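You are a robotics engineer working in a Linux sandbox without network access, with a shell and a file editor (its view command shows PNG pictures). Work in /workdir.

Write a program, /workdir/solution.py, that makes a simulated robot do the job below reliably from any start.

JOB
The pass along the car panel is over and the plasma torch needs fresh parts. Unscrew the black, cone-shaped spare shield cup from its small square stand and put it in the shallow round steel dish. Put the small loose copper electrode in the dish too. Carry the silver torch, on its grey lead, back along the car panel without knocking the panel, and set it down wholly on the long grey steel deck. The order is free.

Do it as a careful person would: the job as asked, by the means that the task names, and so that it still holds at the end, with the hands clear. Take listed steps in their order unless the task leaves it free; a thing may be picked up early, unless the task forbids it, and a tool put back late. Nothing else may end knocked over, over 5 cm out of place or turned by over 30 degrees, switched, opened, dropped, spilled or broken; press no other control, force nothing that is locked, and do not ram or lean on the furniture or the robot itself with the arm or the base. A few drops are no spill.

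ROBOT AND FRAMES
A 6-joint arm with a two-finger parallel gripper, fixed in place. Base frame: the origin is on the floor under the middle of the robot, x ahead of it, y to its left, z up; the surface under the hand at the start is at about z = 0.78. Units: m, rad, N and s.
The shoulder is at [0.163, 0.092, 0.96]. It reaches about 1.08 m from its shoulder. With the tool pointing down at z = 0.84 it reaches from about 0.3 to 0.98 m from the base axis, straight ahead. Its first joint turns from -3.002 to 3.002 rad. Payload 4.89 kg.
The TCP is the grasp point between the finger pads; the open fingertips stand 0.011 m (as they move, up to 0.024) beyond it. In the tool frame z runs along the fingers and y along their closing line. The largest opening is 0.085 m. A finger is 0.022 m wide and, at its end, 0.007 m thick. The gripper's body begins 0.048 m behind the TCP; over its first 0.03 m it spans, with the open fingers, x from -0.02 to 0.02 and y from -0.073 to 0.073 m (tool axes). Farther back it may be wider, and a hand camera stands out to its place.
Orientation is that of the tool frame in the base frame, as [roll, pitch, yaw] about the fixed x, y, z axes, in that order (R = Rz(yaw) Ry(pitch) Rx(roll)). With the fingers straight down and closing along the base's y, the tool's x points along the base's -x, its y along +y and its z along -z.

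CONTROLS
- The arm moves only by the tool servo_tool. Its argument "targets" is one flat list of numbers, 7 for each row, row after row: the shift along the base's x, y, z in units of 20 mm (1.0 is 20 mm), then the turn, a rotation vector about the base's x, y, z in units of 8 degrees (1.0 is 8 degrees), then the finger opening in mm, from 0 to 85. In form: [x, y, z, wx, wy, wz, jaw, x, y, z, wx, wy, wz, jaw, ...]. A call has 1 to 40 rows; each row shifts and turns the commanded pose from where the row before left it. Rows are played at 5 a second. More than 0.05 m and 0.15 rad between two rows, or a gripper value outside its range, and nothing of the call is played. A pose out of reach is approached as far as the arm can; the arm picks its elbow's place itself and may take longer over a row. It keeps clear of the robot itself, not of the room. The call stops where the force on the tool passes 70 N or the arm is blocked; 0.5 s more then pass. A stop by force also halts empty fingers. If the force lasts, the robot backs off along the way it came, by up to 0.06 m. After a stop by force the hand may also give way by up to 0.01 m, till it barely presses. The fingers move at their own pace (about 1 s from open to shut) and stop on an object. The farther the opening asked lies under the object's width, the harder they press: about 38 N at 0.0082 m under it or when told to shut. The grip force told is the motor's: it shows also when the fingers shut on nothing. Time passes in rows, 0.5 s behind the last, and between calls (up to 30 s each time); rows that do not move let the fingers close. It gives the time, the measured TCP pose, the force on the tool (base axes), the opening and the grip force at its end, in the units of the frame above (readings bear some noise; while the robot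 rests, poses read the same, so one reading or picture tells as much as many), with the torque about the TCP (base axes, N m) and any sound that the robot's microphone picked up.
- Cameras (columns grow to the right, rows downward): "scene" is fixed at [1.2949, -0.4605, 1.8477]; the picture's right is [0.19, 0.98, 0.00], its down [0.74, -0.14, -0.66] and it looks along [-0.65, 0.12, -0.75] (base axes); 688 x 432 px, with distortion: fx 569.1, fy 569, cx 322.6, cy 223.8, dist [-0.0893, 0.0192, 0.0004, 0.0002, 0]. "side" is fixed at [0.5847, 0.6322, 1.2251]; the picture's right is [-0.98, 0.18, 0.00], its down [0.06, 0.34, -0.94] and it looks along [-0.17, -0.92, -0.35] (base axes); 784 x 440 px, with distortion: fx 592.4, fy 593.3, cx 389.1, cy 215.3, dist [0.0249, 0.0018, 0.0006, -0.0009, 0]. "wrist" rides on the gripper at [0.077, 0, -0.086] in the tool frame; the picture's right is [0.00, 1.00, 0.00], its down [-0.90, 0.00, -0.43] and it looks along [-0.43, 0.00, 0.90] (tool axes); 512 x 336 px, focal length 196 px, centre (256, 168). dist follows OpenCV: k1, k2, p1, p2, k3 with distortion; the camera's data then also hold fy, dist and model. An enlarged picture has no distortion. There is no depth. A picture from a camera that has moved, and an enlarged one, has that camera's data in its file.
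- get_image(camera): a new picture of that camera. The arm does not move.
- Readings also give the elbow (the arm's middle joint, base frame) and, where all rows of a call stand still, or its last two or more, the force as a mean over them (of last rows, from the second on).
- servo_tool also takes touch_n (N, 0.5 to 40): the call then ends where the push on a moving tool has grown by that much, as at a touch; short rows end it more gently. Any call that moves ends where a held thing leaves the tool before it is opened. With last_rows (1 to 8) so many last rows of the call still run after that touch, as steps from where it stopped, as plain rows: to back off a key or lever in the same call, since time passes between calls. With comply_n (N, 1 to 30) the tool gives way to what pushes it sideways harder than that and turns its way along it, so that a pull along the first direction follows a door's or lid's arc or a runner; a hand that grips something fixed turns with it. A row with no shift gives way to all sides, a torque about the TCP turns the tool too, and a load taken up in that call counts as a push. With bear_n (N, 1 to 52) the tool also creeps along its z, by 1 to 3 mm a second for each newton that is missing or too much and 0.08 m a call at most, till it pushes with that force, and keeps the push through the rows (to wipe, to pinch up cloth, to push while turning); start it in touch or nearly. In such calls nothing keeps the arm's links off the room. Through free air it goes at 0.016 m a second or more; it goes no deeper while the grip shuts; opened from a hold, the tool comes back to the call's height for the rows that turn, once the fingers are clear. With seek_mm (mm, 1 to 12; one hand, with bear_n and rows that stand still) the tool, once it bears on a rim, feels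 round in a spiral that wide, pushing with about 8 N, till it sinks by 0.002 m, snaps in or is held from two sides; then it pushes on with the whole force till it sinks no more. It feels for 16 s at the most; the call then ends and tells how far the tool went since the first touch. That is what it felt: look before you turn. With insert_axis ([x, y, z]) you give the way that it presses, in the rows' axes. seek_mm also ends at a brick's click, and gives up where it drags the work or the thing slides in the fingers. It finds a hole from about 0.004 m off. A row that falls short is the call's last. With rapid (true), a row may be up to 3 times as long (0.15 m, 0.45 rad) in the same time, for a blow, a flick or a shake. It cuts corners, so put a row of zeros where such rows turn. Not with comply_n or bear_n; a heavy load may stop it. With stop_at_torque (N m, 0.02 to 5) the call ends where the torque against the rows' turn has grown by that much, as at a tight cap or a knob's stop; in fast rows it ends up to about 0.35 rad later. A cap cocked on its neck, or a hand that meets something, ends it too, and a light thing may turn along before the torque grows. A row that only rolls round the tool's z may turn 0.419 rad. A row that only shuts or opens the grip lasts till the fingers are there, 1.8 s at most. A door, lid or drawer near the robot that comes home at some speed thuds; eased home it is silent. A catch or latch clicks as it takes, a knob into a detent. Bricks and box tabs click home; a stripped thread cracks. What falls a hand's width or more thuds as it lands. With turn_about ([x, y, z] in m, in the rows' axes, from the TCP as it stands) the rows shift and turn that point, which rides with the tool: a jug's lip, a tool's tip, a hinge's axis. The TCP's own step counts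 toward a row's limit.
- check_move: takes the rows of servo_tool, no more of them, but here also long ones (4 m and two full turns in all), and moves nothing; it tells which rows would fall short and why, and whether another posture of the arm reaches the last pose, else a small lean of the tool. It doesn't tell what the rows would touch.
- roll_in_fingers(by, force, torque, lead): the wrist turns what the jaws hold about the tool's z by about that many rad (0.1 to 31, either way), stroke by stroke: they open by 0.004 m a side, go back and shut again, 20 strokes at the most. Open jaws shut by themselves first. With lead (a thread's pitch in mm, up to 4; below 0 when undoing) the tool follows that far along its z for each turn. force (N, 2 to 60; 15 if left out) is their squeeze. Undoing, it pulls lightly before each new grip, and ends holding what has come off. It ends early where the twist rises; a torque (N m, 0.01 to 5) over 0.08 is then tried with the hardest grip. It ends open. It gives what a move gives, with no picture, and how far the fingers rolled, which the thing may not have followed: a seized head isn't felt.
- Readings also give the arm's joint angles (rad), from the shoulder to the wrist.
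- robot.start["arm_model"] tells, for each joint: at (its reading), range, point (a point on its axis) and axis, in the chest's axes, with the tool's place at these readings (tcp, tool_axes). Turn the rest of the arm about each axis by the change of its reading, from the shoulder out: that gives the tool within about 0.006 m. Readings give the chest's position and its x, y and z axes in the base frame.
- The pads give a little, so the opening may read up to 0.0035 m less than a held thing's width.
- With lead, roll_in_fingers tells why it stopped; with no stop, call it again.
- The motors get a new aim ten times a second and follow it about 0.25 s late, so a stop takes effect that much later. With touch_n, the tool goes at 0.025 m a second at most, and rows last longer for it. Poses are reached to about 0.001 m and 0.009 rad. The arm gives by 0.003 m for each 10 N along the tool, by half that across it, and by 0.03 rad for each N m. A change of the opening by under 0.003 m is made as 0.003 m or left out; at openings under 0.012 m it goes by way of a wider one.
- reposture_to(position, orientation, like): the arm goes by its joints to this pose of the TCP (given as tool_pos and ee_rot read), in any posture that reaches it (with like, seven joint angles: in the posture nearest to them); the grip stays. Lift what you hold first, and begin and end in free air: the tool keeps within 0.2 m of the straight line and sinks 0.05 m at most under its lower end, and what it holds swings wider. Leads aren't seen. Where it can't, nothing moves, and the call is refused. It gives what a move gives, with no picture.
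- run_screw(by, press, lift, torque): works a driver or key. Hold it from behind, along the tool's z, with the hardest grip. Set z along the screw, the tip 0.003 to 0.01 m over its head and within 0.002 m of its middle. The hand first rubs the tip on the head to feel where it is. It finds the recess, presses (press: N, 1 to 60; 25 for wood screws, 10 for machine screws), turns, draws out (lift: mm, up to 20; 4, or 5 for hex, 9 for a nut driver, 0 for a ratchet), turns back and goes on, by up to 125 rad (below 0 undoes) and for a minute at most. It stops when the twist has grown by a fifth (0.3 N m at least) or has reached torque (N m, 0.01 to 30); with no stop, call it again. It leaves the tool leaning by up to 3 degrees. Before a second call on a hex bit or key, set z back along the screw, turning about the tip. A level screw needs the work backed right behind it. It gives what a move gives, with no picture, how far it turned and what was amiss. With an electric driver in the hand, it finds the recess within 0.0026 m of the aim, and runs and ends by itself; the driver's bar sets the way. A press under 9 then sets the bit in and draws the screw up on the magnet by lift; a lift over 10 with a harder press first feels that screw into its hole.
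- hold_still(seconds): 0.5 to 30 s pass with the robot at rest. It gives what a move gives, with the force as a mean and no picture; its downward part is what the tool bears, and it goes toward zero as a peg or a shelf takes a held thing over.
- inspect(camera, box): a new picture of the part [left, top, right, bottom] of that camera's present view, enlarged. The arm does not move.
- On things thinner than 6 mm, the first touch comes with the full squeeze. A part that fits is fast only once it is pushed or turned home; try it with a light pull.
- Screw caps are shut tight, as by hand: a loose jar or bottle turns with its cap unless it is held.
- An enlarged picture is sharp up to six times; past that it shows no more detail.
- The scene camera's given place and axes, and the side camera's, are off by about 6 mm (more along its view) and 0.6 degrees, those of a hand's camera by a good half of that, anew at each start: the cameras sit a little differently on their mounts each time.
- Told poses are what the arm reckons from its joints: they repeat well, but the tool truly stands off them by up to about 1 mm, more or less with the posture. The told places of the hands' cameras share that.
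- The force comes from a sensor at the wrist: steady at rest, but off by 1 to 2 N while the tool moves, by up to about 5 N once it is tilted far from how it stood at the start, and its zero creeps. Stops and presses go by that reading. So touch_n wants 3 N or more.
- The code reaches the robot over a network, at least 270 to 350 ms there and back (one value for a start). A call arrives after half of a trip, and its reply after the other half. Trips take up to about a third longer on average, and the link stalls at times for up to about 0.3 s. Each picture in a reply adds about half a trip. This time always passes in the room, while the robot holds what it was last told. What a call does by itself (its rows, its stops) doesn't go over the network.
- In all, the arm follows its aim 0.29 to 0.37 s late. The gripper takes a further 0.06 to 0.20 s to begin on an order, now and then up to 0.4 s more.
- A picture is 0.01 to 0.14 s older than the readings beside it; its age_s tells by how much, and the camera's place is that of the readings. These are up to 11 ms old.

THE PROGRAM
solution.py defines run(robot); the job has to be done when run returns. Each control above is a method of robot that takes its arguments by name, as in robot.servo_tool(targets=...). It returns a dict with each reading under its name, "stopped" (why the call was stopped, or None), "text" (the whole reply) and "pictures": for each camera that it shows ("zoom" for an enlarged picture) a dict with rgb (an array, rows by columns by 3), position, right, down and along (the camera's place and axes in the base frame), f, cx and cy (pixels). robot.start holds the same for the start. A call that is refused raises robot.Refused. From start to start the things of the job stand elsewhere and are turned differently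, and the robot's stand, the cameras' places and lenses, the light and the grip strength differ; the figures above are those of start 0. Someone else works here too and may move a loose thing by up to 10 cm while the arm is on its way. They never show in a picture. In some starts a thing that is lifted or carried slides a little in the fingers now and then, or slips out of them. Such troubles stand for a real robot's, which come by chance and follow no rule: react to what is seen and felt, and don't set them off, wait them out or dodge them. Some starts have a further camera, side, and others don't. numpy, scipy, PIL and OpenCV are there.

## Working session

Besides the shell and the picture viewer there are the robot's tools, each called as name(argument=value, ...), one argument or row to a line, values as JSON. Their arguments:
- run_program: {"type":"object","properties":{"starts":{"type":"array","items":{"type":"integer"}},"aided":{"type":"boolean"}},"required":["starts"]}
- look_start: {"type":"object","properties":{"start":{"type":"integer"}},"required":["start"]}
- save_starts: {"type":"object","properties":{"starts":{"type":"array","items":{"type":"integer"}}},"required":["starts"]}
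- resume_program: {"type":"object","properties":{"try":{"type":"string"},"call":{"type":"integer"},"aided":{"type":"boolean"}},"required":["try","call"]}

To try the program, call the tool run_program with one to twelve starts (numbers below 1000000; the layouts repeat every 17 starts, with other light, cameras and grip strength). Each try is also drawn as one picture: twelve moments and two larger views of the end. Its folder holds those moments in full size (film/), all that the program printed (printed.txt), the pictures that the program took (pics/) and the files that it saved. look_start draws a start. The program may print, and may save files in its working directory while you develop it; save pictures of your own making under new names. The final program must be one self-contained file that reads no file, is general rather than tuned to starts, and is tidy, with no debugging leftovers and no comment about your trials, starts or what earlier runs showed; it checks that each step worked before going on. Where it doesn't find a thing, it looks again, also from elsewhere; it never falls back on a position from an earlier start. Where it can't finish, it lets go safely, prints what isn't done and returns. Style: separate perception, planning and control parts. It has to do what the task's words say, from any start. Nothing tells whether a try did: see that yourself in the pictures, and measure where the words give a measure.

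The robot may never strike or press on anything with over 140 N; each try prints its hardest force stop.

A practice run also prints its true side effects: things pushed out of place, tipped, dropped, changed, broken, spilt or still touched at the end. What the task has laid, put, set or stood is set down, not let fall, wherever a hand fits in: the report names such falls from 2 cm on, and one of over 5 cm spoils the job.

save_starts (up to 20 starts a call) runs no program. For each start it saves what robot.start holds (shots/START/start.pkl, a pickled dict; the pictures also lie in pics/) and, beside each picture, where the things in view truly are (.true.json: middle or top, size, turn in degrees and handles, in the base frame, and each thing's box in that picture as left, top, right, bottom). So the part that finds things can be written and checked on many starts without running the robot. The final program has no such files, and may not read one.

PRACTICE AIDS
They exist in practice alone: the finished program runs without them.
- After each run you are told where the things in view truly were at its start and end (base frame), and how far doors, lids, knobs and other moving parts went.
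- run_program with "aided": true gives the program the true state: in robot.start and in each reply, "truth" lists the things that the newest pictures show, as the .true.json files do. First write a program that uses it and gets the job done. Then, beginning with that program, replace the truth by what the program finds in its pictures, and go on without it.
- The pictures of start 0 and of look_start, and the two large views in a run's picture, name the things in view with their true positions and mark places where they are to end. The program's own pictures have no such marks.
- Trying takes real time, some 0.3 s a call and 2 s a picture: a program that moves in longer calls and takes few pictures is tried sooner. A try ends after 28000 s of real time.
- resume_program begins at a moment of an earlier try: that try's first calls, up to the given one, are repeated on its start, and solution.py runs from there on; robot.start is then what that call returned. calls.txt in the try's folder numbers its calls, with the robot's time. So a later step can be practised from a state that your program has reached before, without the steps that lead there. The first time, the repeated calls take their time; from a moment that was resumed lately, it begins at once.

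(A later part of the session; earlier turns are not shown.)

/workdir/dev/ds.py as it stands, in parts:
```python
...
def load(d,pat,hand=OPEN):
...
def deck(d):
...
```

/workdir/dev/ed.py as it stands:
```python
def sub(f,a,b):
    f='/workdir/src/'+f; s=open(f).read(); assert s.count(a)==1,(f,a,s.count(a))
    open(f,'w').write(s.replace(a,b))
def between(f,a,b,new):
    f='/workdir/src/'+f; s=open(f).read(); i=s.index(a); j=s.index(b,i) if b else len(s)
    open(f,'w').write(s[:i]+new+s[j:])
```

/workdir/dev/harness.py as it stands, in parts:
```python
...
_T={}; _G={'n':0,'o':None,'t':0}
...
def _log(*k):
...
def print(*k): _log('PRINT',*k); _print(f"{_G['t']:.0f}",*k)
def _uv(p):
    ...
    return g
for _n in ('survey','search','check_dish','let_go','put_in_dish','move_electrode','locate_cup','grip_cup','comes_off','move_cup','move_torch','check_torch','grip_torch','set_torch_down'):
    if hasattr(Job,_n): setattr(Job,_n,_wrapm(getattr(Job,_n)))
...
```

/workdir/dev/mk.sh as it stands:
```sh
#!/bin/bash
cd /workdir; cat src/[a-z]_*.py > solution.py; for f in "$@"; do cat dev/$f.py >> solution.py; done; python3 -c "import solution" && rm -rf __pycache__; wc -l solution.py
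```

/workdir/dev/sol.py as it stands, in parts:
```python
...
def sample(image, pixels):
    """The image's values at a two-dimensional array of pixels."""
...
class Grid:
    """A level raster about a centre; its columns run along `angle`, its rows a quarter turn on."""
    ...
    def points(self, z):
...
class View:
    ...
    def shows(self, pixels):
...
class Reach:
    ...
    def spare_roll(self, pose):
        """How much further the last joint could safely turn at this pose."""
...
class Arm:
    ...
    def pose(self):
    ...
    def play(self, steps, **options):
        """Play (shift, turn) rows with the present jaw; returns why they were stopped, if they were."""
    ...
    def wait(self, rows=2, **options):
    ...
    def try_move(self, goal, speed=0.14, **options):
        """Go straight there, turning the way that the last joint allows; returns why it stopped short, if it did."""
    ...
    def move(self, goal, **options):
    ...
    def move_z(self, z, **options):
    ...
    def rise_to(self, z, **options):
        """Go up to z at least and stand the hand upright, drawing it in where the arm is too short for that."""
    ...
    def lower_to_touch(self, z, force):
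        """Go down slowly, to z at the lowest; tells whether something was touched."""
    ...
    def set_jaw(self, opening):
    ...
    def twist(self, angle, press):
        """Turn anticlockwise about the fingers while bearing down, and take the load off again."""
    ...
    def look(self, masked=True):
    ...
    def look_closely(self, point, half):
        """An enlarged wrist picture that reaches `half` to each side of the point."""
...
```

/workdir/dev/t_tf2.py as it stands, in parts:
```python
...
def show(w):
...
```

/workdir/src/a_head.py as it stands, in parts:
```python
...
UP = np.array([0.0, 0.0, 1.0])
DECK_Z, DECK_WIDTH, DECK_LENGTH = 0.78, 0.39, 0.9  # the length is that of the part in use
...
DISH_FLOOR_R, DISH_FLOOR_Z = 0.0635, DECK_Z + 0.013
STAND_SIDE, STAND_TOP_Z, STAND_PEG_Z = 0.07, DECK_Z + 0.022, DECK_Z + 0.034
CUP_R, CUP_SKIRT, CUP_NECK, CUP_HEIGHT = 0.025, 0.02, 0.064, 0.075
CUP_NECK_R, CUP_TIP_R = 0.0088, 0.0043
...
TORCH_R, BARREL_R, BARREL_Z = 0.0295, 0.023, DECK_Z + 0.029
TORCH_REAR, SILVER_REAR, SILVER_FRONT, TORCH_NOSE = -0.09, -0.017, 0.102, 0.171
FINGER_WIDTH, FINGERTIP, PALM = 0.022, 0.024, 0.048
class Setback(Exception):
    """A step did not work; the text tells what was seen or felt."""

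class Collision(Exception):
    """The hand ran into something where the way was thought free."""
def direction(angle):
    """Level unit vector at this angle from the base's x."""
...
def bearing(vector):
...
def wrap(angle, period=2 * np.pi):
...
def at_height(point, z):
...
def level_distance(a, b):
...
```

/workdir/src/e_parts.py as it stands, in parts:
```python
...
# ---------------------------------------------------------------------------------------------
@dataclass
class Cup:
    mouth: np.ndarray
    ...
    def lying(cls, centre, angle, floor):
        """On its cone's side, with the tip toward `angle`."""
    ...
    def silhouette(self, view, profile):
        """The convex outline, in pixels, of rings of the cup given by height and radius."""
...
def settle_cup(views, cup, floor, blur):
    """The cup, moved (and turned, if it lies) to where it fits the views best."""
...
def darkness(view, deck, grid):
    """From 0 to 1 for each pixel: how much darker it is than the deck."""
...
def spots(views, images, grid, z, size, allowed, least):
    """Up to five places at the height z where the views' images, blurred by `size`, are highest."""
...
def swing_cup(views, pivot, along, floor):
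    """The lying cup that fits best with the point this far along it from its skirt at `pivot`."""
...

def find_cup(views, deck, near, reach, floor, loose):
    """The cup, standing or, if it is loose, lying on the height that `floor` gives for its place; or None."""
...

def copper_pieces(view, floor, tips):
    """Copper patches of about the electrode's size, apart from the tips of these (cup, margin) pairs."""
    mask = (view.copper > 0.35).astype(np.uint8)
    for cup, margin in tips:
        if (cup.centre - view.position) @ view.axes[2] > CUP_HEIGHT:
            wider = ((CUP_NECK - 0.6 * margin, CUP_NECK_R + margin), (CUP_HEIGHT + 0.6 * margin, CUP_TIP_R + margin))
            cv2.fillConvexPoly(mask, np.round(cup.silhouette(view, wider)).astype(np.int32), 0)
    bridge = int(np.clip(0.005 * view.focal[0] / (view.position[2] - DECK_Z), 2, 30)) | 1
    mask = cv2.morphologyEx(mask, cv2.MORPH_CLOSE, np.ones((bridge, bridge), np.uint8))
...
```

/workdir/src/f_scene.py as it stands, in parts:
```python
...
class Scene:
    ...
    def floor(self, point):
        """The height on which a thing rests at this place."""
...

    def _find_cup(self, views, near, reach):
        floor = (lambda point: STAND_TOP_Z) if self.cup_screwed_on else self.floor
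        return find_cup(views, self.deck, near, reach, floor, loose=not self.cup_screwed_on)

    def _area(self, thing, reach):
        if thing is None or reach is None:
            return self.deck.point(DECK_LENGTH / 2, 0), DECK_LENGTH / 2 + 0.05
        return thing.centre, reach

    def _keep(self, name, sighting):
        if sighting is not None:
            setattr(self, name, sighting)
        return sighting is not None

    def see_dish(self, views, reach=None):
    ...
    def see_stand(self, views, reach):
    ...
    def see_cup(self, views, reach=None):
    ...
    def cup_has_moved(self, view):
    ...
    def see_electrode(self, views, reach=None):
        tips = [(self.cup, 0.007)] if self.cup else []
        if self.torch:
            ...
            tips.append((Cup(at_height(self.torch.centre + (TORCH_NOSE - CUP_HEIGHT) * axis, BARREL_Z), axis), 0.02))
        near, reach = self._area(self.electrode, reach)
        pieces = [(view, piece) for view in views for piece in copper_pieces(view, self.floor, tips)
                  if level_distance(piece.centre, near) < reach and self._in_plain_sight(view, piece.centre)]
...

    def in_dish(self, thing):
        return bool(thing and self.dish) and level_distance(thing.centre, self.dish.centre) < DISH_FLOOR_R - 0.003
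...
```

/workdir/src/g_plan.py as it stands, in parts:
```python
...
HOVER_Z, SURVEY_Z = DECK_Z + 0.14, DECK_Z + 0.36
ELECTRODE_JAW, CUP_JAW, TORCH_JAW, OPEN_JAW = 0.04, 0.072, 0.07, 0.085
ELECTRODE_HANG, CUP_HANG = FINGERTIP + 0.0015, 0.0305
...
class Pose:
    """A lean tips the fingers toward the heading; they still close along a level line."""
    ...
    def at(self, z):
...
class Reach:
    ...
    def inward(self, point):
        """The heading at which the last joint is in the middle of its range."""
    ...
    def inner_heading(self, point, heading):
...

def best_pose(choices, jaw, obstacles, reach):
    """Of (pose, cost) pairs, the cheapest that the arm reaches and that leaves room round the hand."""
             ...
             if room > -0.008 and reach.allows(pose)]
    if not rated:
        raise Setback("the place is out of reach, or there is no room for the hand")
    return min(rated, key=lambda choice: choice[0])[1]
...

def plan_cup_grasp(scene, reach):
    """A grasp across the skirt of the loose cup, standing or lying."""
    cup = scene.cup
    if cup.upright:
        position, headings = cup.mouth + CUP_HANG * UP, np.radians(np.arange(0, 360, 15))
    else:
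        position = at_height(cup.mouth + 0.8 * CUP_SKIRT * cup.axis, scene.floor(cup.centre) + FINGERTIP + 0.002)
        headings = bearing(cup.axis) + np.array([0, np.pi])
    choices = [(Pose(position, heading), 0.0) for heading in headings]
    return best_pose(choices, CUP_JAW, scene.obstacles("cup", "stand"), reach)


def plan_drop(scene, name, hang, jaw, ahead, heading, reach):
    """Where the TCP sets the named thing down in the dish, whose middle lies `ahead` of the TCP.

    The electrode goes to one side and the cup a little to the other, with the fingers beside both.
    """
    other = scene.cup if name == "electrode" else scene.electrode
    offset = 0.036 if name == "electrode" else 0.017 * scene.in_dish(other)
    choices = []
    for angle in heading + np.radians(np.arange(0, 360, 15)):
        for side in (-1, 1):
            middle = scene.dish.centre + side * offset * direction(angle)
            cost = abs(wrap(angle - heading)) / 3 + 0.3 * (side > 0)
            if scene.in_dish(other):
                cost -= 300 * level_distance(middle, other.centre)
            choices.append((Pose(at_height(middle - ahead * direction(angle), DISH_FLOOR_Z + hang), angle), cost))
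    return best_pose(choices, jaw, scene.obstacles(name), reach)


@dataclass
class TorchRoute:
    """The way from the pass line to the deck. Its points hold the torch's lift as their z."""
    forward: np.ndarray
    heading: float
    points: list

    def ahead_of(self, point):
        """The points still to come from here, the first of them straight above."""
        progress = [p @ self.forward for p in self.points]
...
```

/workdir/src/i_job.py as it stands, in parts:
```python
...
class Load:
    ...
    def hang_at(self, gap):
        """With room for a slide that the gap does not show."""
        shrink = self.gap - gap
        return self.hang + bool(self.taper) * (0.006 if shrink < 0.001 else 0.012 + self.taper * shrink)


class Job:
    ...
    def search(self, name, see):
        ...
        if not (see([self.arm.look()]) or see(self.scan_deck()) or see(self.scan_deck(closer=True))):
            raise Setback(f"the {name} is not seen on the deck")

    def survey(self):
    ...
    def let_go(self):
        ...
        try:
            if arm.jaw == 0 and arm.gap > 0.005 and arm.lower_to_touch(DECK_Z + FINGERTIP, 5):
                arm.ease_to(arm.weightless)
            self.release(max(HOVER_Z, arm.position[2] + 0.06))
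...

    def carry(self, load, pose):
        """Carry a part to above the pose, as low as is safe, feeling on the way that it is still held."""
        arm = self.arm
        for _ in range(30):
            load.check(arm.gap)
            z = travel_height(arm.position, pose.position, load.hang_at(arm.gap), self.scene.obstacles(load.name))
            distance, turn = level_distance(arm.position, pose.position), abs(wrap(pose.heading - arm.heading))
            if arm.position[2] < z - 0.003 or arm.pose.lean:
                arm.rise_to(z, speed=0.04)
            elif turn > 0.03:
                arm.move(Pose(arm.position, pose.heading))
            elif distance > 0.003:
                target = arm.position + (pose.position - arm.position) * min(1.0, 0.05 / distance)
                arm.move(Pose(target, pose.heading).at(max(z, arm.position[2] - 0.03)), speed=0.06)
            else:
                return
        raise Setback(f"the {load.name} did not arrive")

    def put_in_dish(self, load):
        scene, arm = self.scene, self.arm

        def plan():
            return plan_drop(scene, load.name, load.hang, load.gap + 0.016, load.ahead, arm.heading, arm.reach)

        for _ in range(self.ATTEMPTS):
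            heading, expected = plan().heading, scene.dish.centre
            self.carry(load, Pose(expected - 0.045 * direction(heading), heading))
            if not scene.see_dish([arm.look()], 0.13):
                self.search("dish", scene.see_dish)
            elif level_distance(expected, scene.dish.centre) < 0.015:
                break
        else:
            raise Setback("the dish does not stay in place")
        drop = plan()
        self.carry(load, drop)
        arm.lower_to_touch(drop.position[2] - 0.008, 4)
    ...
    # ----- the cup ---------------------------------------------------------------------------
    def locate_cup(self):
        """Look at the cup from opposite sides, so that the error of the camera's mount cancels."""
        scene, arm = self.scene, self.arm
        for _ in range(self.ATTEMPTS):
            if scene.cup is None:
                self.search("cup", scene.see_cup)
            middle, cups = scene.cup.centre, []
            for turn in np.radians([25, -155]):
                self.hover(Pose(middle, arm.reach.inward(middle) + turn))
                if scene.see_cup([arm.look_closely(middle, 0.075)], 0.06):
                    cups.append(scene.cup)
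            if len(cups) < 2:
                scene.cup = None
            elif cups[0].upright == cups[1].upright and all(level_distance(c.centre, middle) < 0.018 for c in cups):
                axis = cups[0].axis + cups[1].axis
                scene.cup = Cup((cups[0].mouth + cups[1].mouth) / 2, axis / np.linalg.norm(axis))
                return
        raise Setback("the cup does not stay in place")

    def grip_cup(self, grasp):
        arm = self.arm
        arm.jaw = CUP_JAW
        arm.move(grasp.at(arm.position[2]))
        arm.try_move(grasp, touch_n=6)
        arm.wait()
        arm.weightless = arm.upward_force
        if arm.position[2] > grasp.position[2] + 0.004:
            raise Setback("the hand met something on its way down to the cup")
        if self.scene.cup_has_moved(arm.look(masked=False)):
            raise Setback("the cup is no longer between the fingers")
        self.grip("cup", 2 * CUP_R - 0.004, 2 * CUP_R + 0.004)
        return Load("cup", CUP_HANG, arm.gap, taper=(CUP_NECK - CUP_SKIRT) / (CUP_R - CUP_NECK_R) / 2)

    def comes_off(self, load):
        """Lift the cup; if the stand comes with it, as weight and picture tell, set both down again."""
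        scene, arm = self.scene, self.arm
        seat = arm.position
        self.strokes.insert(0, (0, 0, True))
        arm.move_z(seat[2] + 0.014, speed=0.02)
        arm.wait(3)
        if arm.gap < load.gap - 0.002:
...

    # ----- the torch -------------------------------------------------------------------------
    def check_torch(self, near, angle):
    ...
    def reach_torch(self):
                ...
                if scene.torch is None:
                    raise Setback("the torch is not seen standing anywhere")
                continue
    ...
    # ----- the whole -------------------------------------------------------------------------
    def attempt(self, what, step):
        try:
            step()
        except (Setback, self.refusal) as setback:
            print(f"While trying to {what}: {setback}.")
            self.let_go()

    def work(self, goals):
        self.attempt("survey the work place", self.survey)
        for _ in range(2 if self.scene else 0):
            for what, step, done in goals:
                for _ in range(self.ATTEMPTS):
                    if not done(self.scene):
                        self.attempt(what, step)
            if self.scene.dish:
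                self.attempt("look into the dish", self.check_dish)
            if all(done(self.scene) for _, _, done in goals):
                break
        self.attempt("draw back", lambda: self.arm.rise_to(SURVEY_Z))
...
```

```bash
cd /workdir/dev; python3 - <<'E'
import pickle,numpy as np
R=pickle.load(open('/tmp/R.pkl','rb'))
for l in 'TF':
    X=np.array([r[4:] for r in R if r[3]==l]); print(l,len(X)); print(np.percentile(X,[0,2,10,50,90,98,100],axis=0).round(2))
print([ (r[0],r[1],r[2],*np.round(r[4:],2).tolist()) for r in sorted([r for r in R if r[3]=='T'],key=lambda r:r[6])[:6]])
for r in sorted([r for r in R if r[3]=='F'],key=lambda r:-r[6])[:22]: print(r[:3],np.round(r[4:],2))
E
```

```text
T 254
[[ 0.29  0.33  0.5   0.62 21.87]
 [ 0.38  0.42  0.6   0.69 25.07]
 [ 0.46  0.56  0.69  0.73 27.82]
 [ 0.59  0.69  0.75  0.78 34.56]
 [ 0.75  0.75  0.79  0.82 45.83]
 [ 0.8   0.79  0.81  0.83 56.03]
 [ 0.84  0.8   0.82  0.86 76.96]]
F 70
[[2.8000e-01 0.0000e+00 4.0000e-02 2.1000e-01 3.8240e+01]
 [2.8000e-01 0.0000e+00 5.0000e-02 2.2000e-01 4.1990e+01]
 [2.8000e-01 2.0000e-02 1.7000e-01 2.5000e-01 5.0650e+01]
 [3.1000e-01 2.0000e-01 3.8000e-01 5.4000e-01 8.8680e+01]
 [3.6000e-01 6.1000e-01 6.8000e-01 7.6000e-01 1.3273e+02]
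 [4.0000e-01 7.1000e-01 7.4000e-01 7.7000e-01 1.4300e+02]
 [4.3000e-01 7.2000e-01 7.5000e-01 7.9000e-01 1.4457e+02]]
[('start2', 52, 'edge', 0.49, 0.34, 0.5, 0.75, 76.96), ('start13', 67, 'in dish', 0.55, 0.48, 0.58, 0.62, 66.67), ('start7', 41, 'plain', 0.64, 0.52, 0.59, 0.67, 36.5), ('start4', 44, 'dish side', 0.55, 0.53, 0.6, 0.67, 40.02), ('start2', 54, 'edge', 0.68, 0.33, 0.6, 0.73, 54.71), ('start2', 44, 'dish side', 0.58, 0.51, 0.6, 0.69, 40.87)]
('start4', 23, 'upright') [ 0.31  0.72  0.75  0.77 40.09]
('start5', 31, 'plain') [ 0.32  0.72  0.75  0.77 38.24]
('start0', 25, 'upright') [ 0.38  0.69  0.73  0.77 45.19]
('start13', 37, 'plain') [ 0.35  0.68  0.72  0.76 50.59]
('start2', 61, 'slats') [ 0.31  0.68  0.7   0.71 51.02]
('start5', 37, 'plain') [ 0.29  0.24  0.68  0.76 45.77]
('start43', 19, 'real') [ 0.31  0.66  0.68  0.7  52.59]
('start2', 23, 'upright') [ 0.35  0.59  0.68  0.76 50.66]
('start2', 23, 'upright') [ 0.28  0.55  0.67  0.74 51.36]
('start0', 33, 'plain') [ 0.28  0.2   0.67  0.73 49.05]
('start4', 37, 'plain') [ 0.35  0.61  0.67  0.75 60.87]
('start43', 26, 'real') [ 0.41  0.57  0.67  0.76 54.15]
('start0', 45, 'dish side') [ 0.31  0.66  0.67  0.75 53.11]
('start34', 26, 'real') [ 0.29  0.53  0.65  0.76 45.09]
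('start7', 26, 'upright') [ 0.34  0.52  0.63  0.77 54.08]
('start5', 37, 'plain') [ 0.32  0.49  0.61  0.79 55.98]
('start7', 58, 'edge') [ 0.31  0.49  0.6   0.73 59.59]
('start4', 21, 'upright') [ 0.3   0.38  0.6   0.7  69.21]
('start4', 35, 'plain') [ 0.3   0.37  0.59  0.68 75.3 ]
('start4', 47, 'stand side') [ 0.33  0.31  0.57  0.7  77.49]
('start10', 34, 'plain') [ 0.28  0.41  0.56  0.57 71.44]
('start10', 20, 'upright') [ 0.28  0.41  0.55  0.57 68.53]
```

```bash
cd /workdir; python3 - <<'E'
import glob,re
W=[]
for f in sorted(glob.glob('runs/01[3-9]_*/log.txt')):
    L=open(f).read().split('\n'); fz=lambda l: float(re.search(r'\[([^\]]*)\]',l).group(1).split(',')[2])
    for i,l in enumerate(L):
        if l.strip().endswith('comes_off') and i+2<len(L):
            j=max(k for k in range(i) if re.search(r'\. 2  \(',L[k]))
            W.append(round(fz(L[j])-fz(L[i+2]),1))
print(sorted(W))
E
cd dev; python3 - <<'E'
from ed import *
# ---- perception
between('e_parts.py','def find_cup(','def copper_pieces(','''def is_black(views, dark, cup):
    """Whether the views, with their pictures of darkness, find the cup's body black."""
    values = []
    for view, image in zip(views, dark):
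        polygon = cup.silhouette(view, Cup.BODY)
        pixels = polygon.mean(0) + np.array([0.2, 0.5, 0.8])[:, None, None] * (polygon - polygon.mean(0))
        values.extend(sample(image, pixels)[view.shows(pixels)])
    return bool(values) and np.median(values) > 0.48


def find_cup(views, deck, near, reach, floor, loose):
    """The cup, standing or, if it is loose, lying on the height that `floor` gives for its place; or None."""
    grid = Grid(near, reach + 0.05, 0.004)
    distance, margin = np.hypot(*np.meshgrid(grid.xs, grid.ys)), deck.margin(grid.points(DECK_Z))
    on_deck, beside = (distance < reach) & (margin > 0.01), (distance < reach + 0.04) & (margin > -0.11)
    dark, copper = [darkness(view, deck, grid) for view in views], [view.copper for view in views]
    guesses = [Cup(at_height(spot, floor(spot)), UP)
               for spot in spots(views, dark, grid, DECK_Z + 0.03, 0.008, on_deck, 0.3)]
    if loose:
        guesses += [swing_cup(views, spot, 0.006, floor)
                    for spot in spots(views, dark, grid, DECK_Z + 0.025, 0.016, on_deck, 0.25)]
        guesses += [swing_cup(views, spot, 0.046, floor)
                    for spot in spots(views, copper, grid, DECK_Z + 0.012, 0.003, beside, 0.05)]
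    cups = [settle_cup(views, settle_cup(views, cup, floor, 0.008 if cup.upright else 0.006), floor, 0.002)
            for cup in guesses]
    if loose:
        cups = [cup for cup in cups if is_black(views, dark, cup)
                and deck.margin(cup.centre) > (0.0 if cup.upright else -0.08)]
    return max((cup for cup in cups if cup.score > 0.3), key=lambda cup: cup.score, default=None)


''')
between('f_scene.py','    def _find_cup(','    def _area(','''    def _find_cup(self, views, near, reach):
        if self.cup_screwed_on:
            return find_cup(views, self.deck, near, reach, lambda point: STAND_TOP_Z, loose=False)
        cups = [find_cup([view], self.deck, near, reach, self.floor, loose=True) for view in views]
        cups = [cup for cup in cups if cup and (reach < 0.1 or cup.score > 0.38)
                and not (self.torch and level_distance(cup.centre, self._torch_cup().centre) < 0.04)]
        return max(cups, key=lambda cup: cup.score, default=None)

    def _torch_cup(self):
        """The torch's own shield cup, which looks just like the spare one."""
        axis = direction(self.torch.angle)
        return Cup(at_height(self.torch.centre + (TORCH_NOSE - CUP_HEIGHT) * axis, BARREL_Z), axis)

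''')
between('f_scene.py','        tips = [(self.cup, 0.007)]','        near, reach = self._area(self.electrode','''        cups = ([(self.cup, 0.007)] if self.cup else []) + ([(self._torch_cup(), 0.02)] if self.torch else [])
''')
sub('f_scene.py','copper_pieces(view, self.floor, tips)','copper_pieces(view, self.floor, cups)')
sub('e_parts.py','''def copper_pieces(view, floor, tips):
    """Copper patches of about the electrode's size, apart from the tips of these (cup, margin) pairs."""''','''def copper_pieces(view, floor, cups):
    """Copper patches of about the electrode's size, apart from the copper of these (cup, margin) pairs."""''')
sub('e_parts.py','for cup, margin in tips:','for cup, margin in cups:')
sub('e_parts.py','''            cv2.fillConvexPoly(mask, np.round(cup.silhouette(view, wider)).astype(np.int32), 0)
''','''            for profile in (wider, Cup.BODY):
                cv2.fillConvexPoly(mask, np.round(cup.silhouette(view, profile)).astype(np.int32), 0)
''')
sub('f_scene.py','''    def in_dish(self, thing):''','''    def cup_on_stand(self):
        return self.cup.upright and level_distance(self.cup.centre, self.stand.centre) < 0.012

    def in_dish(self, thing):''')
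# ---- planning
sub('g_plan.py','''def best_pose(choices''','''def plan_carry(start, end, hang, obstacles, deck):
    """The next point to make for and the height to keep: round tall things rather than over them."""
    def height(via):
        return max(travel_height(start, via, hang, obstacles), travel_height(via, end, hang, obstacles))

    sideways = direction(bearing(end - start) + np.pi / 2)
    detours = [start + share * (end - start) + offset * sideways
               for share in (0.2, 0.4, 0.6, 0.8) for offset in np.arange(-0.135, 0.14, 0.03)]
    best = min([end] + [via for via in detours if deck.margin(via) > 0.07],
               key=lambda via: height(via) + 0.2 * (level_distance(start, via) + level_distance(via, end)))
    return best, height(best)


def best_pose(choices''')
sub('g_plan.py','''    if not rated:
        raise Setback("the place is out of reach, or there is no room for the hand")''','''    if not rated:
        raise NoRoom("the place is out of reach, or there is no room for the hand")''')
between('g_plan.py','def plan_cup_grasp(','@dataclass\nclass TorchRoute','''def plan_cup_grasp(scene, reach):
    """A grasp across the skirt of the loose cup, standing or lying."""
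    cup = scene.cup
    if cup.upright:
        choices = [(Pose(cup.mouth + CUP_HANG * UP, heading), 0.0) for heading in np.radians(np.arange(0, 360, 15))]
    else:
        position = at_height(cup.mouth + 0.8 * CUP_SKIRT * cup.axis, scene.floor(cup.centre) + FINGERTIP + 0.002)
        choices = [(Pose(position, bearing(cup.axis) + half), half / 3) for half in (0, np.pi)]
    return best_pose(choices, CUP_JAW, scene.obstacles("cup", "stand"), reach)


def plan_cup_roll(scene, reach):
    """Where the shut fingertips rest on the lying cup, and the shift that rolls it toward its freer side."""
    cup, obstacles = scene.cup, scene.obstacles("cup", "stand")
    top = cup.mouth + (CUP_SKIRT + 0.005) * cup.axis
    top[2] = scene.floor(cup.centre) + 2 * CUP_R + FINGERTIP
    way = max((direction(bearing(cup.axis) + turn) for turn in (np.pi / 2, -np.pi / 2)),
              key=lambda way: gaps_to_line(top + 0.04 * way, top + 0.05 * way, obstacles).min(initial=1.0))
    return Pose(top - 0.007 * way, reach.inner_heading(top, bearing(way))), 0.036 * way


def plan_drop(scene, name, hang, jaw, ahead, heading, reach):
    """Where the TCP sets the named thing down in the dish; the thing's middle lies `ahead` of the TCP.

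    It goes behind the dish's middle, so that the camera sees the dish, and away from the other part.
    """
    other = scene.cup if name == "electrode" else scene.electrode
    offsets = (0.036,) if name == "electrode" else (0.017, 0.008)
    choices = []
    for angle, offset in itertools.product(heading + np.radians(np.arange(0, 360, 15)), offsets):
        middle = scene.dish.centre - offset * direction(angle)
        cost = abs(wrap(angle - heading)) / 3 - 100 * offset
        if scene.in_dish(other):
            cost -= 300 * level_distance(middle, other.centre)
        choices.append((Pose(at_height(middle - ahead * direction(angle), DISH_FLOOR_Z + hang), angle), cost))
    return best_pose(choices, jaw, scene.obstacles(name), reach)


''')
sub('a_head.py','''class Collision(Exception):''','''class NoRoom(Setback):
    """No pose of the hand fits."""


class Missing(Setback):
    """A thing was looked for everywhere and not seen."""


class Collision(Exception):''')
# ---- job
sub('i_job.py','''        """With room for a slide that the gap does not show."""
        shrink = self.gap - gap
        return self.hang + bool(self.taper) * (0.006 if shrink < 0.001 else 0.012 + self.taper * shrink)
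''','''        shrink = self.gap - gap
        return self.hang + (CUP_SKIRT - 0.006 + self.taper * shrink if self.taper and shrink > 0.001 else 0.0)
''')
sub('i_job.py','raise Setback(f"the {name} is not seen on the deck")','raise Missing(f"the {name} is not seen on the deck")')
sub('i_job.py','raise Setback("the torch is not seen standing anywhere")','raise Missing("the torch is not seen standing anywhere")')
sub('i_job.py','''        try:
            if arm.jaw == 0 and''','''        try:
            arm.wait(4)
            if arm.jaw == 0 and''')
between('i_job.py','    def carry(','        drop = plan()\n','''    def carry(self, load, pose):
        """Carry a part to above the pose, as low as is safe, feeling on the way that it is still held."""
        scene, arm = self.scene, self.arm
        for _ in range(40):
            load.check(arm.gap)
            via, z = plan_carry(arm.position, pose.position, load.hang_at(arm.gap), scene.obstacles(load.name),
                                scene.deck)
            if arm.position[2] < z - 0.003 or arm.pose.lean:
                arm.rise_to(z, speed=0.04)
            elif level_distance(arm.position, pose.position) > 0.003 or abs(wrap(pose.heading - arm.heading)) > 0.03:
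                target = arm.position + (via - arm.position) * 0.04 / max(level_distance(arm.position, via), 0.04)
                arm.move(Pose(target, pose.heading).at(max(z, arm.position[2] - 0.03)), speed=0.05)
            else:
                return
        raise Setback(f"the {load.name} did not arrive")

    def put_in_dish(self, load):
        scene, arm = self.scene, self.arm

        def plan():
            return plan_drop(scene, load.name, load.hang, load.gap + 0.016, load.ahead, arm.heading, arm.reach)

        for _ in range(self.ATTEMPTS):
            expected = scene.dish.centre
            self.carry(load, plan())
            if not scene.see_dish([arm.look()], 0.13):
                self.search("dish", scene.see_dish)
            elif level_distance(expected, scene.dish.centre) < 0.015:
                break
        else:
            raise Setback("the dish does not stay in place")
''')
between('i_job.py','    def locate_cup(','    # ----- the torch','''    def locate_cup(self):
        """Look at the cup from opposite sides, so that the error of the camera's mount cancels."""
        scene, arm = self.scene, self.arm
        for turns in np.radians([(25, -155), (25, -155), (115, -65), (25, -155), (115, -65)]):
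            if scene.cup is None:
                self.search("cup", scene.see_cup)
            middle, cups = scene.cup.centre, []
            for turn in turns:
                self.hover(Pose(middle, arm.reach.inward(middle) + turn))
                if scene.see_cup([arm.look_closely(middle, 0.075)], 0.06):
                    cups.append(scene.cup)
            if len(cups) < 2:
                scene.cup = None
            elif cups[0].axis @ cups[1].axis > 0.9 and all(level_distance(c.centre, middle) < 0.018 for c in cups):
                axis = cups[0].axis + cups[1].axis
                scene.cup = Cup((cups[0].mouth + cups[1].mouth) / 2, axis / np.linalg.norm(axis))
                return
        raise Setback("the cup is not seen in the same place twice")

    def grip_cup(self, grasp):
        arm, cup = self.arm, self.scene.cup
        arm.jaw = CUP_JAW
        arm.move(grasp.at(arm.position[2]))
        arm.try_move(grasp, touch_n=6)
        arm.wait()
        arm.weightless = arm.upward_force
        if arm.position[2] > grasp.position[2] + (0.004 if cup.upright else 0.014):
            raise NoRoom("the hand met something on its way down to the cup")
        if self.scene.cup_has_moved(arm.look(masked=False)):
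            raise Setback("the cup is no longer between the fingers")
        self.grip("cup", 2 * CUP_R - 0.004, 2 * CUP_R + 0.004)
        if cup.upright:
            return Load("cup", CUP_HANG, arm.gap, taper=(CUP_NECK - CUP_SKIRT) / (CUP_R - CUP_NECK_R) / 2)
        middle = cup.mouth + CUP_HEIGHT / 2 * cup.axis
        return Load("cup", arm.position[2] - self.scene.floor(middle), arm.gap,
                    ahead=float((middle - arm.position) @ direction(arm.heading)))

    def comes_off(self, load):
        """Lift the cup; if the stand comes with it, as weight or picture tell, set both down again."""
        scene, arm = self.scene, self.arm
        seat = arm.position
        self.strokes.insert(0, (0, 0, True))
        scene.cup_screwed_on = False
        arm.move_z(seat[2] + 0.014, speed=0.02)
        arm.wait(3)
        if arm.gap < load.gap - 0.002:
            raise Setback("the cup slid in the fingers as it was lifted")
        weight = arm.weightless - arm.upward_force
        if weight < 2.6:
            return True
        if weight < 4.2:
            self.carry(load, Pose(seat - 0.04 * direction(arm.heading), arm.heading))
            if scene.see_stand([arm.look()], 0.015):
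                return True
            self.carry(load, Pose(seat, arm.heading))
        self.strokes.pop(0)
        scene.cup_screwed_on = True
        arm.lower_to_touch(seat[2], 5)
        return False

    def unscrew_cup(self):
        """Turn the cup stroke by stroke; ends with it held clear of the stand."""
        arm, seat = self.arm, self.scene.cup.mouth + CUP_HANG * UP
        while self.strokes:
            load = self.grip_cup(Pose(seat, arm.reach.inward(seat) - np.radians(155)))
            angle, press, try_lifting = self.strokes.pop(0)
            stopped = angle and arm.twist(np.radians(angle), press)
            if stopped:
                raise Setback(f"the cup did not turn: {stopped}")
            if try_lifting and self.comes_off(load):
                return load
            arm.set_jaw(CUP_JAW)
            arm.move_z(seat[2] + 0.012)
        raise Setback("the cup does not come off its stand")

    def roll_cup(self):
        """Roll the lying cup with the fingertips, away from what it lies against."""
        arm = self.arm
        rest, shift = plan_cup_roll(self.scene, arm.reach)
        self.hover(rest)
        arm.set_jaw(0)
        arm.move_z(rest.position[2] + 0.012, touch_n=4)
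        if arm.lower_to_touch(rest.position[2] - 0.012, 3):
            arm.play([(shift / 9, np.zeros(3))] * 9, bear_n=4)
        arm.rise_to(HOVER_Z, speed=0.05)
        arm.set_jaw(OPEN_JAW)

    def take_cup(self):
        """Get the cup into the fingers, wherever it is; returns None if it is in the dish already."""
        scene = self.scene
        for _ in range(self.ATTEMPTS):
            self.locate_cup()
            if scene.cup_on_stand():
                return self.unscrew_cup()
            if scene.in_dish(scene.cup):
                return None
            try:
                grasp = plan_cup_grasp(scene, self.arm.reach)
                self.hover(grasp)
                return self.grip_cup(grasp)
            except NoRoom:
                if scene.cup.upright:
                    raise
                self.roll_cup()
        raise Setback("the cup lies too close to other things")

    def move_cup(self):
        if self.scene.dish is None:
            self.search("dish", self.scene.see_dish)
        load = self.take_cup()
        if load is None:
            return self.check_dish()
        self.scene.cup = None
        self.put_in_dish(load)

''')
between('i_job.py','    def attempt(','            if self.scene.dish:\n','''    def attempt(self, what, step):
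        """Try a step, and let go if it fails; tells whether trying again could help."""
        try:
            step()
        except (Setback, self.refusal) as setback:
            print(f"While trying to {what}: {setback}.")
            self.let_go()
            return not isinstance(setback, Missing)
        return True

    def work(self, goals):
        self.attempt("survey the work place", self.survey)
        for _ in range(2 if self.scene else 0):
            for what, step, done in goals:
                for _ in range(self.ATTEMPTS):
                    if done(self.scene) or not self.attempt(what, step):
                        break
''')
E
python3 t_ly.py | awk '/!|--/' 
```

```text
[0.9, 1.0, 1.2, 1.3, 1.3, 1.4, 1.4, 1.5, 1.5, 1.5, 1.6, 1.6, 1.6, 1.6, 1.6, 1.6, 1.6, 1.7, 1.7, 1.7, 1.7, 1.7, 1.7, 1.7, 1.8, 1.8, 1.8, 1.8, 1.9, 1.9, 1.9, 1.9, 1.9, 1.9, 1.9, 2.0, 2.0, 2.0, 2.0, 2.1, 2.1, 2.4, 2.5, 2.5, 2.7]
10  slats      L0.42/45 ! L0.41/5    L0.41/5    L0.43/4    L0.42/4    -1
13  slats         --     L0.47/42 ! L0.41/2    L0.38/2    L0.41/1    4
13  in dish    L0.76/0    L0.68/2    L0.68/2    L0.32/22 ! L0.72/1    172
2   edge          --     L0.56/6    L0.41/11   L0.48/5    L0.53/5    -2
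2   slats      L0.39/38 ! L0.41/5    L0.41/5    L0.44/4    L0.37/6    -2
2   in dish    L0.61/6    L0.53/5    L0.42/34 ! L0.50/7    L0.54/6    -1
4   upright    L0.80/19 ! U0.79/3    U0.70/3    U0.72/3    U0.68/4    0
7   upright    L0.79/25 ! U0.70/5    U0.69/7    U0.71/6    U0.67/4    0
7   edge          --     L0.79/7    L0.79/7    L0.54/6    L0.58/4    -1
018_start43    --     L0.43/52 ! L0.51/53 ! |
```

```bash
cd /workdir/dev; python3 - <<'E'
from ed import *
sub('i_job.py','if weight < 2.6:','if weight < 3.0:')
sub('f_scene.py','''        return self.cup.upright and level_distance(self.cup.centre, self.stand.centre) < 0.012''','''        return self.cup_screwed_on or self.cup.upright and level_distance(self.cup.centre, self.stand.centre) < 0.012''')
s=open('harness.py').read().replace("'grip_cup','comes_off',","'grip_cup','roll_cup','comes_off',"); open('harness.py','w').write(s)
E
cat > awk.py <<'E'


def _awk(robot):
    job=Job(robot); arm=job.arm; job.survey(); sc=job.scene
    rng=np.random.default_rng(int(abs(robot.start['pictures']['wrist']['rgb'].sum()))%100000)
    job.attempt('el',job.move_electrode)
    load=job.take_cup(); sc.cup=None
    P=lambda u,v:_G['o']+u*_U+v*_V
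    def room(p):
        o=sc.obstacles('cup'); return (np.hypot(*(o[:,:2]-p[:2]).T)-o[:,2]).min()
    def free(r,us=(0.1,0.5),vs=(0.05,0.33)):
        for _ in range(2000):
            p=P(rng.uniform(*us),rng.uniform(*vs))
            if room(p)>r: return p
        return p
    def true(): return np.array(_T['spare shield cup']['centre']),_T['spare shield cup']['tilt']
    def take(kind):
        for i in range(4):
            sc.cup=None if i==0 else sc.cup
            try:
                l=job.take_cup()
                if l is None: print(kind,'in dish'); raise SystemExit
                _log('RESULT',kind,'ok',i); sc.cup=None; return l
            except Setback as e: print(kind,e); job.let_go()
        raise SystemExit
    p=free(0.14,(0.3,0.5),(0.17,0.22)); job.carry(load,Pose(p,arm.reach.inward(p)+np.pi-0.4))
    arm.move(Pose(at_height(p,0.87),arm.heading,0.9)); arm.move_z(0.823); arm.set_jaw(OPEN_JAW); arm.wait(5); arm.move_z(0.95); arm.rise_to(1.0)
    load=take('plain')
    def beside(centre,r,aa=None):
        for _ in range(300):
            a=rng.uniform(0,7) if aa is None else aa+rng.uniform(-.2,.2); p=centre+r*direction(a)
            if sc.deck.margin(p)>0.06 and room(p)>0.026 and room(p+0.05*direction(a))>0.05: return p,a+np.pi/2*rng.choice([-1,1])+rng.uniform(-.3,.3),-direction(a)
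    tape=_T.get('tape measure')
    places=[('dish',beside(sc.dish.centre,0.125)),('tape',tape and beside(np.array(tape['centre']),0.09,np.radians(-55))),('stand',beside(sc.stand.centre,0.09)),
            ('slats',(P(0.345,-0.045),np.radians(rng.choice([45,-135])+rng.uniform(-15,15)),_U))]
    for kind,pl in places:
        if not pl: continue
        p,a,toward=pl
        try:
            h=a if load.ahead>0 else a+np.pi
            if arm.reach.spare_roll(Pose(p,h))<0: h+=0.35; a+=0.35
            job.carry(load,Pose(p,h)); arm.move_z(0.83,touch_n=5); arm.lower_to_touch(0.80,4); job.release(0.93)
            sc.cup=Cup.lying(p+0.004*direction(a),a,0.78)
            for i in range(3 if kind=='tape' else 2):
                job.locate_cup(); before=true()[0]
                rest,shift=plan_cup_roll(sc,arm.reach)
                if shift@toward<0: rest.position=rest.position+shift*0.014/0.036; shift=-shift
                job.hover(rest); arm.set_jaw(0); arm.move_z(rest.position[2]+0.012,touch_n=4)
                if arm.lower_to_touch(rest.position[2]-0.012,3): arm.play([(shift/9,np.zeros(3))]*9,bear_n=4)
                arm.rise_to(HOVER_Z,speed=0.05); arm.set_jaw(OPEN_JAW); arm.look(); _log('ROLLED',kind,_uv(before),_uv(true()[0]))
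        except Setback as e: print('placing',kind,e); job.let_go()
        load=take(kind)
    job.attempt('put',lambda:job.put_in_dish(load)); arm.rise_to(1.1)
def _run(r):
    try: _awk(r)
    except SystemExit: pass
E
cd ..; dev/mk.sh harness awk
```

```text
1664 solution.py
```

run_program(
  starts=[0,2,3,7,12,16],
  aided=true,
)

```text
start 0: the program ran to its end; ended at 536 s after 217 calls; force stops 0; side effects: none; picture: runs/020_start0/film.png
truly, at the start (base frame, m): left cup stand middle [0.624, -0.083, 0.797], turned 135.0 degrees; spare shield cup middle [0.624, -0.083, 0.84], turned 135.0 degrees; steel parts dish middle [0.481, 0.054, 0.801], turned -135.0 degrees; spare electrode middle [0.789, -0.247, 0.785], turned -92.0 degrees; plasma torch middle [0.227, -0.636, 0.871], turned 133.0 degrees; steel deck top [1.068, -0.502, 0.78], turned 135.0 degrees; near right strap nut middle [0.527, -0.465, 0.812], turned 135.0 degrees; near right strap middle [0.554, -0.466, 0.805], turned to -0.0 degrees (shut 0.0, open 50.0); shield cup middle [0.309, -0.558, 0.809], turned 133.0 degrees
truly, at the end (base frame, m): left cup stand middle [0.625, -0.082, 0.797], turned 135.0 degrees; spare shield cup middle [0.501, -0.037, 0.797], turned -6.0 degrees; steel parts dish middle [0.454, 0.042, 0.801], turned -109.0 degrees; spare electrode middle [0.485, 0.05, 0.799], turned -76.0 degrees; plasma torch middle [0.227, -0.636, 0.871], turned 133.0 degrees; steel deck top [1.068, -0.502, 0.78], turned 135.0 degrees; tape measure middle [0.571, 0.154, 0.813], turned -145.0 degrees; near right strap nut middle [0.527, -0.465, 0.812], turned 135.0 degrees; near right strap middle [0.554, -0.466, 0.805], turned to -0.0 degrees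 (shut 0.0, open 50.0)
truly, parts that move: near right strap turns from 0 (shut) to 50 (open) degrees: -0 at the start, -0 to -0 on the way, -0 at the end
373 dish the fingers shut to 56 mm on the cup
424 dish the fingers shut to 57 mm on the cup
470 dish the fingers shut to 57 mm on the cup
516 dish the fingers shut to 57 mm on the cup

start 2: the program ran to its end; ended at 496 s after 201 calls; force stops 0; side effects: none; picture: runs/020_start2/film.png
truly, at the start (base frame, m): left cup stand middle [0.608, -0.212, 0.797], turned 135.0 degrees; spare shield cup middle [0.608, -0.212, 0.84], turned 135.0 degrees; steel parts dish middle [0.74, -0.008, 0.801], turned 44.0 degrees; spare electrode middle [0.841, -0.084, 0.785], turned -169.0 degrees; plasma torch middle [0.227, -0.636, 0.871], turned 133.0 degrees; steel deck top [1.068, -0.502, 0.78], turned 135.0 degrees; shield cup middle [0.309, -0.558, 0.809], turned 133.0 degrees; near right strap nut middle [0.527, -0.465, 0.812], turned 135.0 degrees; near right strap middle [0.554, -0.466, 0.805], turned to -0.0 degrees (shut 0.0, open 50.0)
truly, at the end (base frame, m): left cup stand middle [0.608, -0.212, 0.797], turned 135.0 degrees; spare shield cup middle [0.785, -0.097, 0.797], turned 14.0 degrees; steel parts dish middle [0.741, -0.013, 0.801], turned 47.0 degrees; spare electrode middle [0.764, -0.037, 0.799], turned -162.0 degrees; plasma torch middle [0.227, -0.636, 0.871], turned 133.0 degrees; steel deck top [1.068, -0.502, 0.78], turned 135.0 degrees; tape measure middle [0.555, 0.025, 0.813], turned -145.0 degrees
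truly, parts that move: near right strap turns from 0 (shut) to 50 (open) degrees: -0 at the start, -0 to -0 on the way, -0 at the end
349 dish the fingers shut to 58 mm on the cup
391 dish the fingers shut to 57 mm on the cup
433 dish the fingers shut to 58 mm on the cup
483 dish the fingers shut to 56 mm on the cup

start 3: the program ran to its end; ended at 1729 s after 738 calls; force stops 0; side effects: none; picture: runs/020_start3/film.png
truly, at the start (base frame, m): left cup stand middle [0.607, -0.1, 0.797], turned 135.0 degrees; spare shield cup middle [0.607, -0.1, 0.84], turned 135.0 degrees; steel parts dish middle [0.798, 0.037, 0.801], turned -40.0 degrees; spare electrode middle [0.772, -0.241, 0.785], turned -31.0 degrees; plasma torch middle [0.262, -0.6, 0.871], turned 133.0 degrees; steel deck top [1.103, -0.467, 0.78], turned 135.0 degrees; near right strap nut middle [0.562, -0.429, 0.812], turned 135.0 degrees; near right strap middle [0.589, -0.43, 0.805], turned to -0.0 degrees (shut 0.0, open 50.0)
truly, at the end (base frame, m): left cup stand middle [0.605, -0.106, 0.797], turned 142.0 degrees; spare shield cup middle [0.57, -0.295, 0.797], turned 153.0 degrees; steel parts dish middle [0.796, 0.042, 0.801], turned -36.0 degrees; spare electrode middle [0.813, 0.07, 0.799], turned -27.0 degrees; plasma torch middle [0.262, -0.6, 0.871], turned 133.0 degrees; tape measure middle [0.553, 0.14, 0.813], turned -147.0 degrees
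truly, parts that move: near right strap turns from 0 (shut) to 50 (open) degrees: -0 at the start, -0 to -0 on the way, -0 at the end; near left strap turns from 0 (shut) to 50 (open) degrees: 0 at the start, 0 to 0 on the way, 0 at the end
1069 placing slats the cup is not seen in the same place twice
1349 slats the cup is not seen in the same place twice
1530 slats the cup is not seen on the deck
1584 slats the cup is not seen on the deck
1715 slats the cup is not seen on the deck

start 7: the program ran to its end; ended at 189 s after 76 calls; force stops 0; side effects: none; picture: runs/020_start7/film.png
truly, at the start (base frame, m): left cup stand middle [0.528, -0.18, 0.797], turned 135.0 degrees; spare shield cup middle [0.528, -0.18, 0.84], turned 135.0 degrees; steel parts dish middle [0.702, 0.053, 0.801], turned 33.0 degrees; spare electrode middle [0.608, -0.149, 0.785], turned 49.0 degrees; plasma torch middle [0.227, -0.636, 0.871], turned 133.0 degrees; tape measure middle [0.474, 0.057, 0.813], turned -145.0 degrees
truly, at the end (base frame, m): left cup stand middle [0.528, -0.179, 0.797], turned 135.0 degrees; spare shield cup middle [0.917, -0.248, 0.797], turned 113.0 degrees; steel parts dish middle [0.702, 0.053, 0.801], turned 33.0 degrees; spare electrode middle [0.671, 0.066, 0.799], turned 66.0 degrees; plasma torch middle [0.227, -0.636, 0.871], turned 133.0 degrees; steel deck top [1.068, -0.502, 0.78], turned 135.0 degrees; near right strap middle [0.554, -0.466, 0.805], turned to -0.0 degrees (shut 0.0, open 50.0); near right strap nut middle [0.527, -0.465, 0.812], turned 135.0 degrees; tape measure middle [0.474, 0.057, 0.813], turned -145.0 degrees
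truly, parts that move: near right strap turns from 0 (shut) to 50 (open) degrees: -0 at the start, -0 to -0 on the way, -0 at the end
Traceback (most recent call last):
  File "solution.py", line 1607, in run
    try: _run(_Robot(robot))
         ~~~~^^^^^^^^^^^^^^^
  File "solution.py", line 1663, in _run
    try: _awk(r)
         ~~~~^^^
  File "solution.py", line 1635, in _awk
    arm.move(Pose(at_height(p,0.87),arm.heading,0.9)); arm.move_z(0.823); arm.set_jaw(OPEN_JAW); arm.wait(5); arm.move_z(0.95); arm.rise_to(1.0)
    ~~~~~~~~^^^^^^^^^^^^^^^^^^^^^^^^^^^^^^^^^^^^^^^^^
  File "solution.py", line 1021, in move
    raise trouble(f"the hand {stopped or 'fell short of its goal'}")
<run_path>.Setback: the hand stopped in row 7: the held thing left the tool; the commanded pose is now the measured one

start 12: the program ran to its end; ended at 1022 s after 454 calls; force stops 0; side effects: none; picture: runs/020_start12/film.png
truly, at the start (base frame, m): left cup stand middle [0.646, -0.179, 0.797], turned 135.0 degrees; spare shield cup middle [0.646, -0.179, 0.84], turned 135.0 degrees; steel parts dish middle [0.653, -0.016, 0.801], turned 135.0 degrees; spare electrode middle [0.782, -0.03, 0.785], turned 95.0 degrees; plasma torch middle [0.298, -0.636, 0.871], turned 133.0 degrees; steel deck top [1.138, -0.502, 0.78], turned 135.0 degrees; near right strap nut middle [0.598, -0.465, 0.812], turned 135.0 degrees
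truly, at the end (base frame, m): left cup stand middle [0.651, -0.182, 0.797], turned 132.0 degrees; spare shield cup middle [0.604, -0.324, 0.797], turned -48.0 degrees; steel parts dish middle [0.645, -0.014, 0.801], turned 138.0 degrees; spare electrode middle [0.688, -0.005, 0.799], turned 98.0 degrees; plasma torch middle [0.298, -0.636, 0.871], turned 133.0 degrees; steel deck top [1.138, -0.502, 0.78], turned 135.0 degrees; tape measure middle [0.592, 0.058, 0.813], turned -145.0 degrees
truly, parts that move: near right strap turns from 0 (shut) to 50 (open) degrees: -0 at the start, -0 to -0 on the way, -0 at the end
646 placing slats the cup is not seen on the deck
824 slats the cup is not seen on the deck
907 slats the cup is not seen on the deck
958 slats the cup is not seen on the deck
1009 slats the cup is not seen on the deck

start 16: the program ran to its end; ended at 975 s after 420 calls; force stops 0; side effects: none; picture: runs/020_start16/film.png
truly, at the start (base frame, m): left cup stand middle [0.648, -0.129, 0.797], turned 135.0 degrees; spare shield cup middle [0.648, -0.129, 0.84], turned 135.0 degrees; steel parts dish middle [0.73, 0.071, 0.801], turned -124.0 degrees; spare electrode middle [0.608, 0.02, 0.785], turned 82.0 degrees; plasma torch middle [0.298, -0.636, 0.871], turned 133.0 degrees; steel deck top [1.138, -0.502, 0.78], turned 135.0 degrees
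truly, at the end (base frame, m): left cup stand middle [0.649, -0.131, 0.797], turned 133.0 degrees; spare shield cup middle [0.609, -0.331, 0.797], turned 138.0 degrees; steel parts dish middle [0.728, 0.078, 0.801], turned -124.0 degrees; spare electrode middle [0.759, 0.054, 0.799], turned 54.0 degrees; plasma torch middle [0.298, -0.636, 0.871], turned 133.0 degrees; steel deck top [1.138, -0.502, 0.78], turned 135.0 degrees; tape measure middle [0.595, 0.108, 0.813], turned -145.0 degrees
truly, parts that move: near right strap turns from 0 (shut) to 50 (open) degrees: -0 at the start, -0 to -0 on the way, -0 at the end; near left strap turns from 0 (shut) to 50 (open) degrees: 0 at the start, 0 to 0 on the way, 0 at the end
659 placing slats the cup is not seen on the deck
712 slats the cup is not seen on the deck
765 slats the cup is not seen on the deck
879 slats the cup is not seen on the deck
962 slats the cup is not seen on the deck
```

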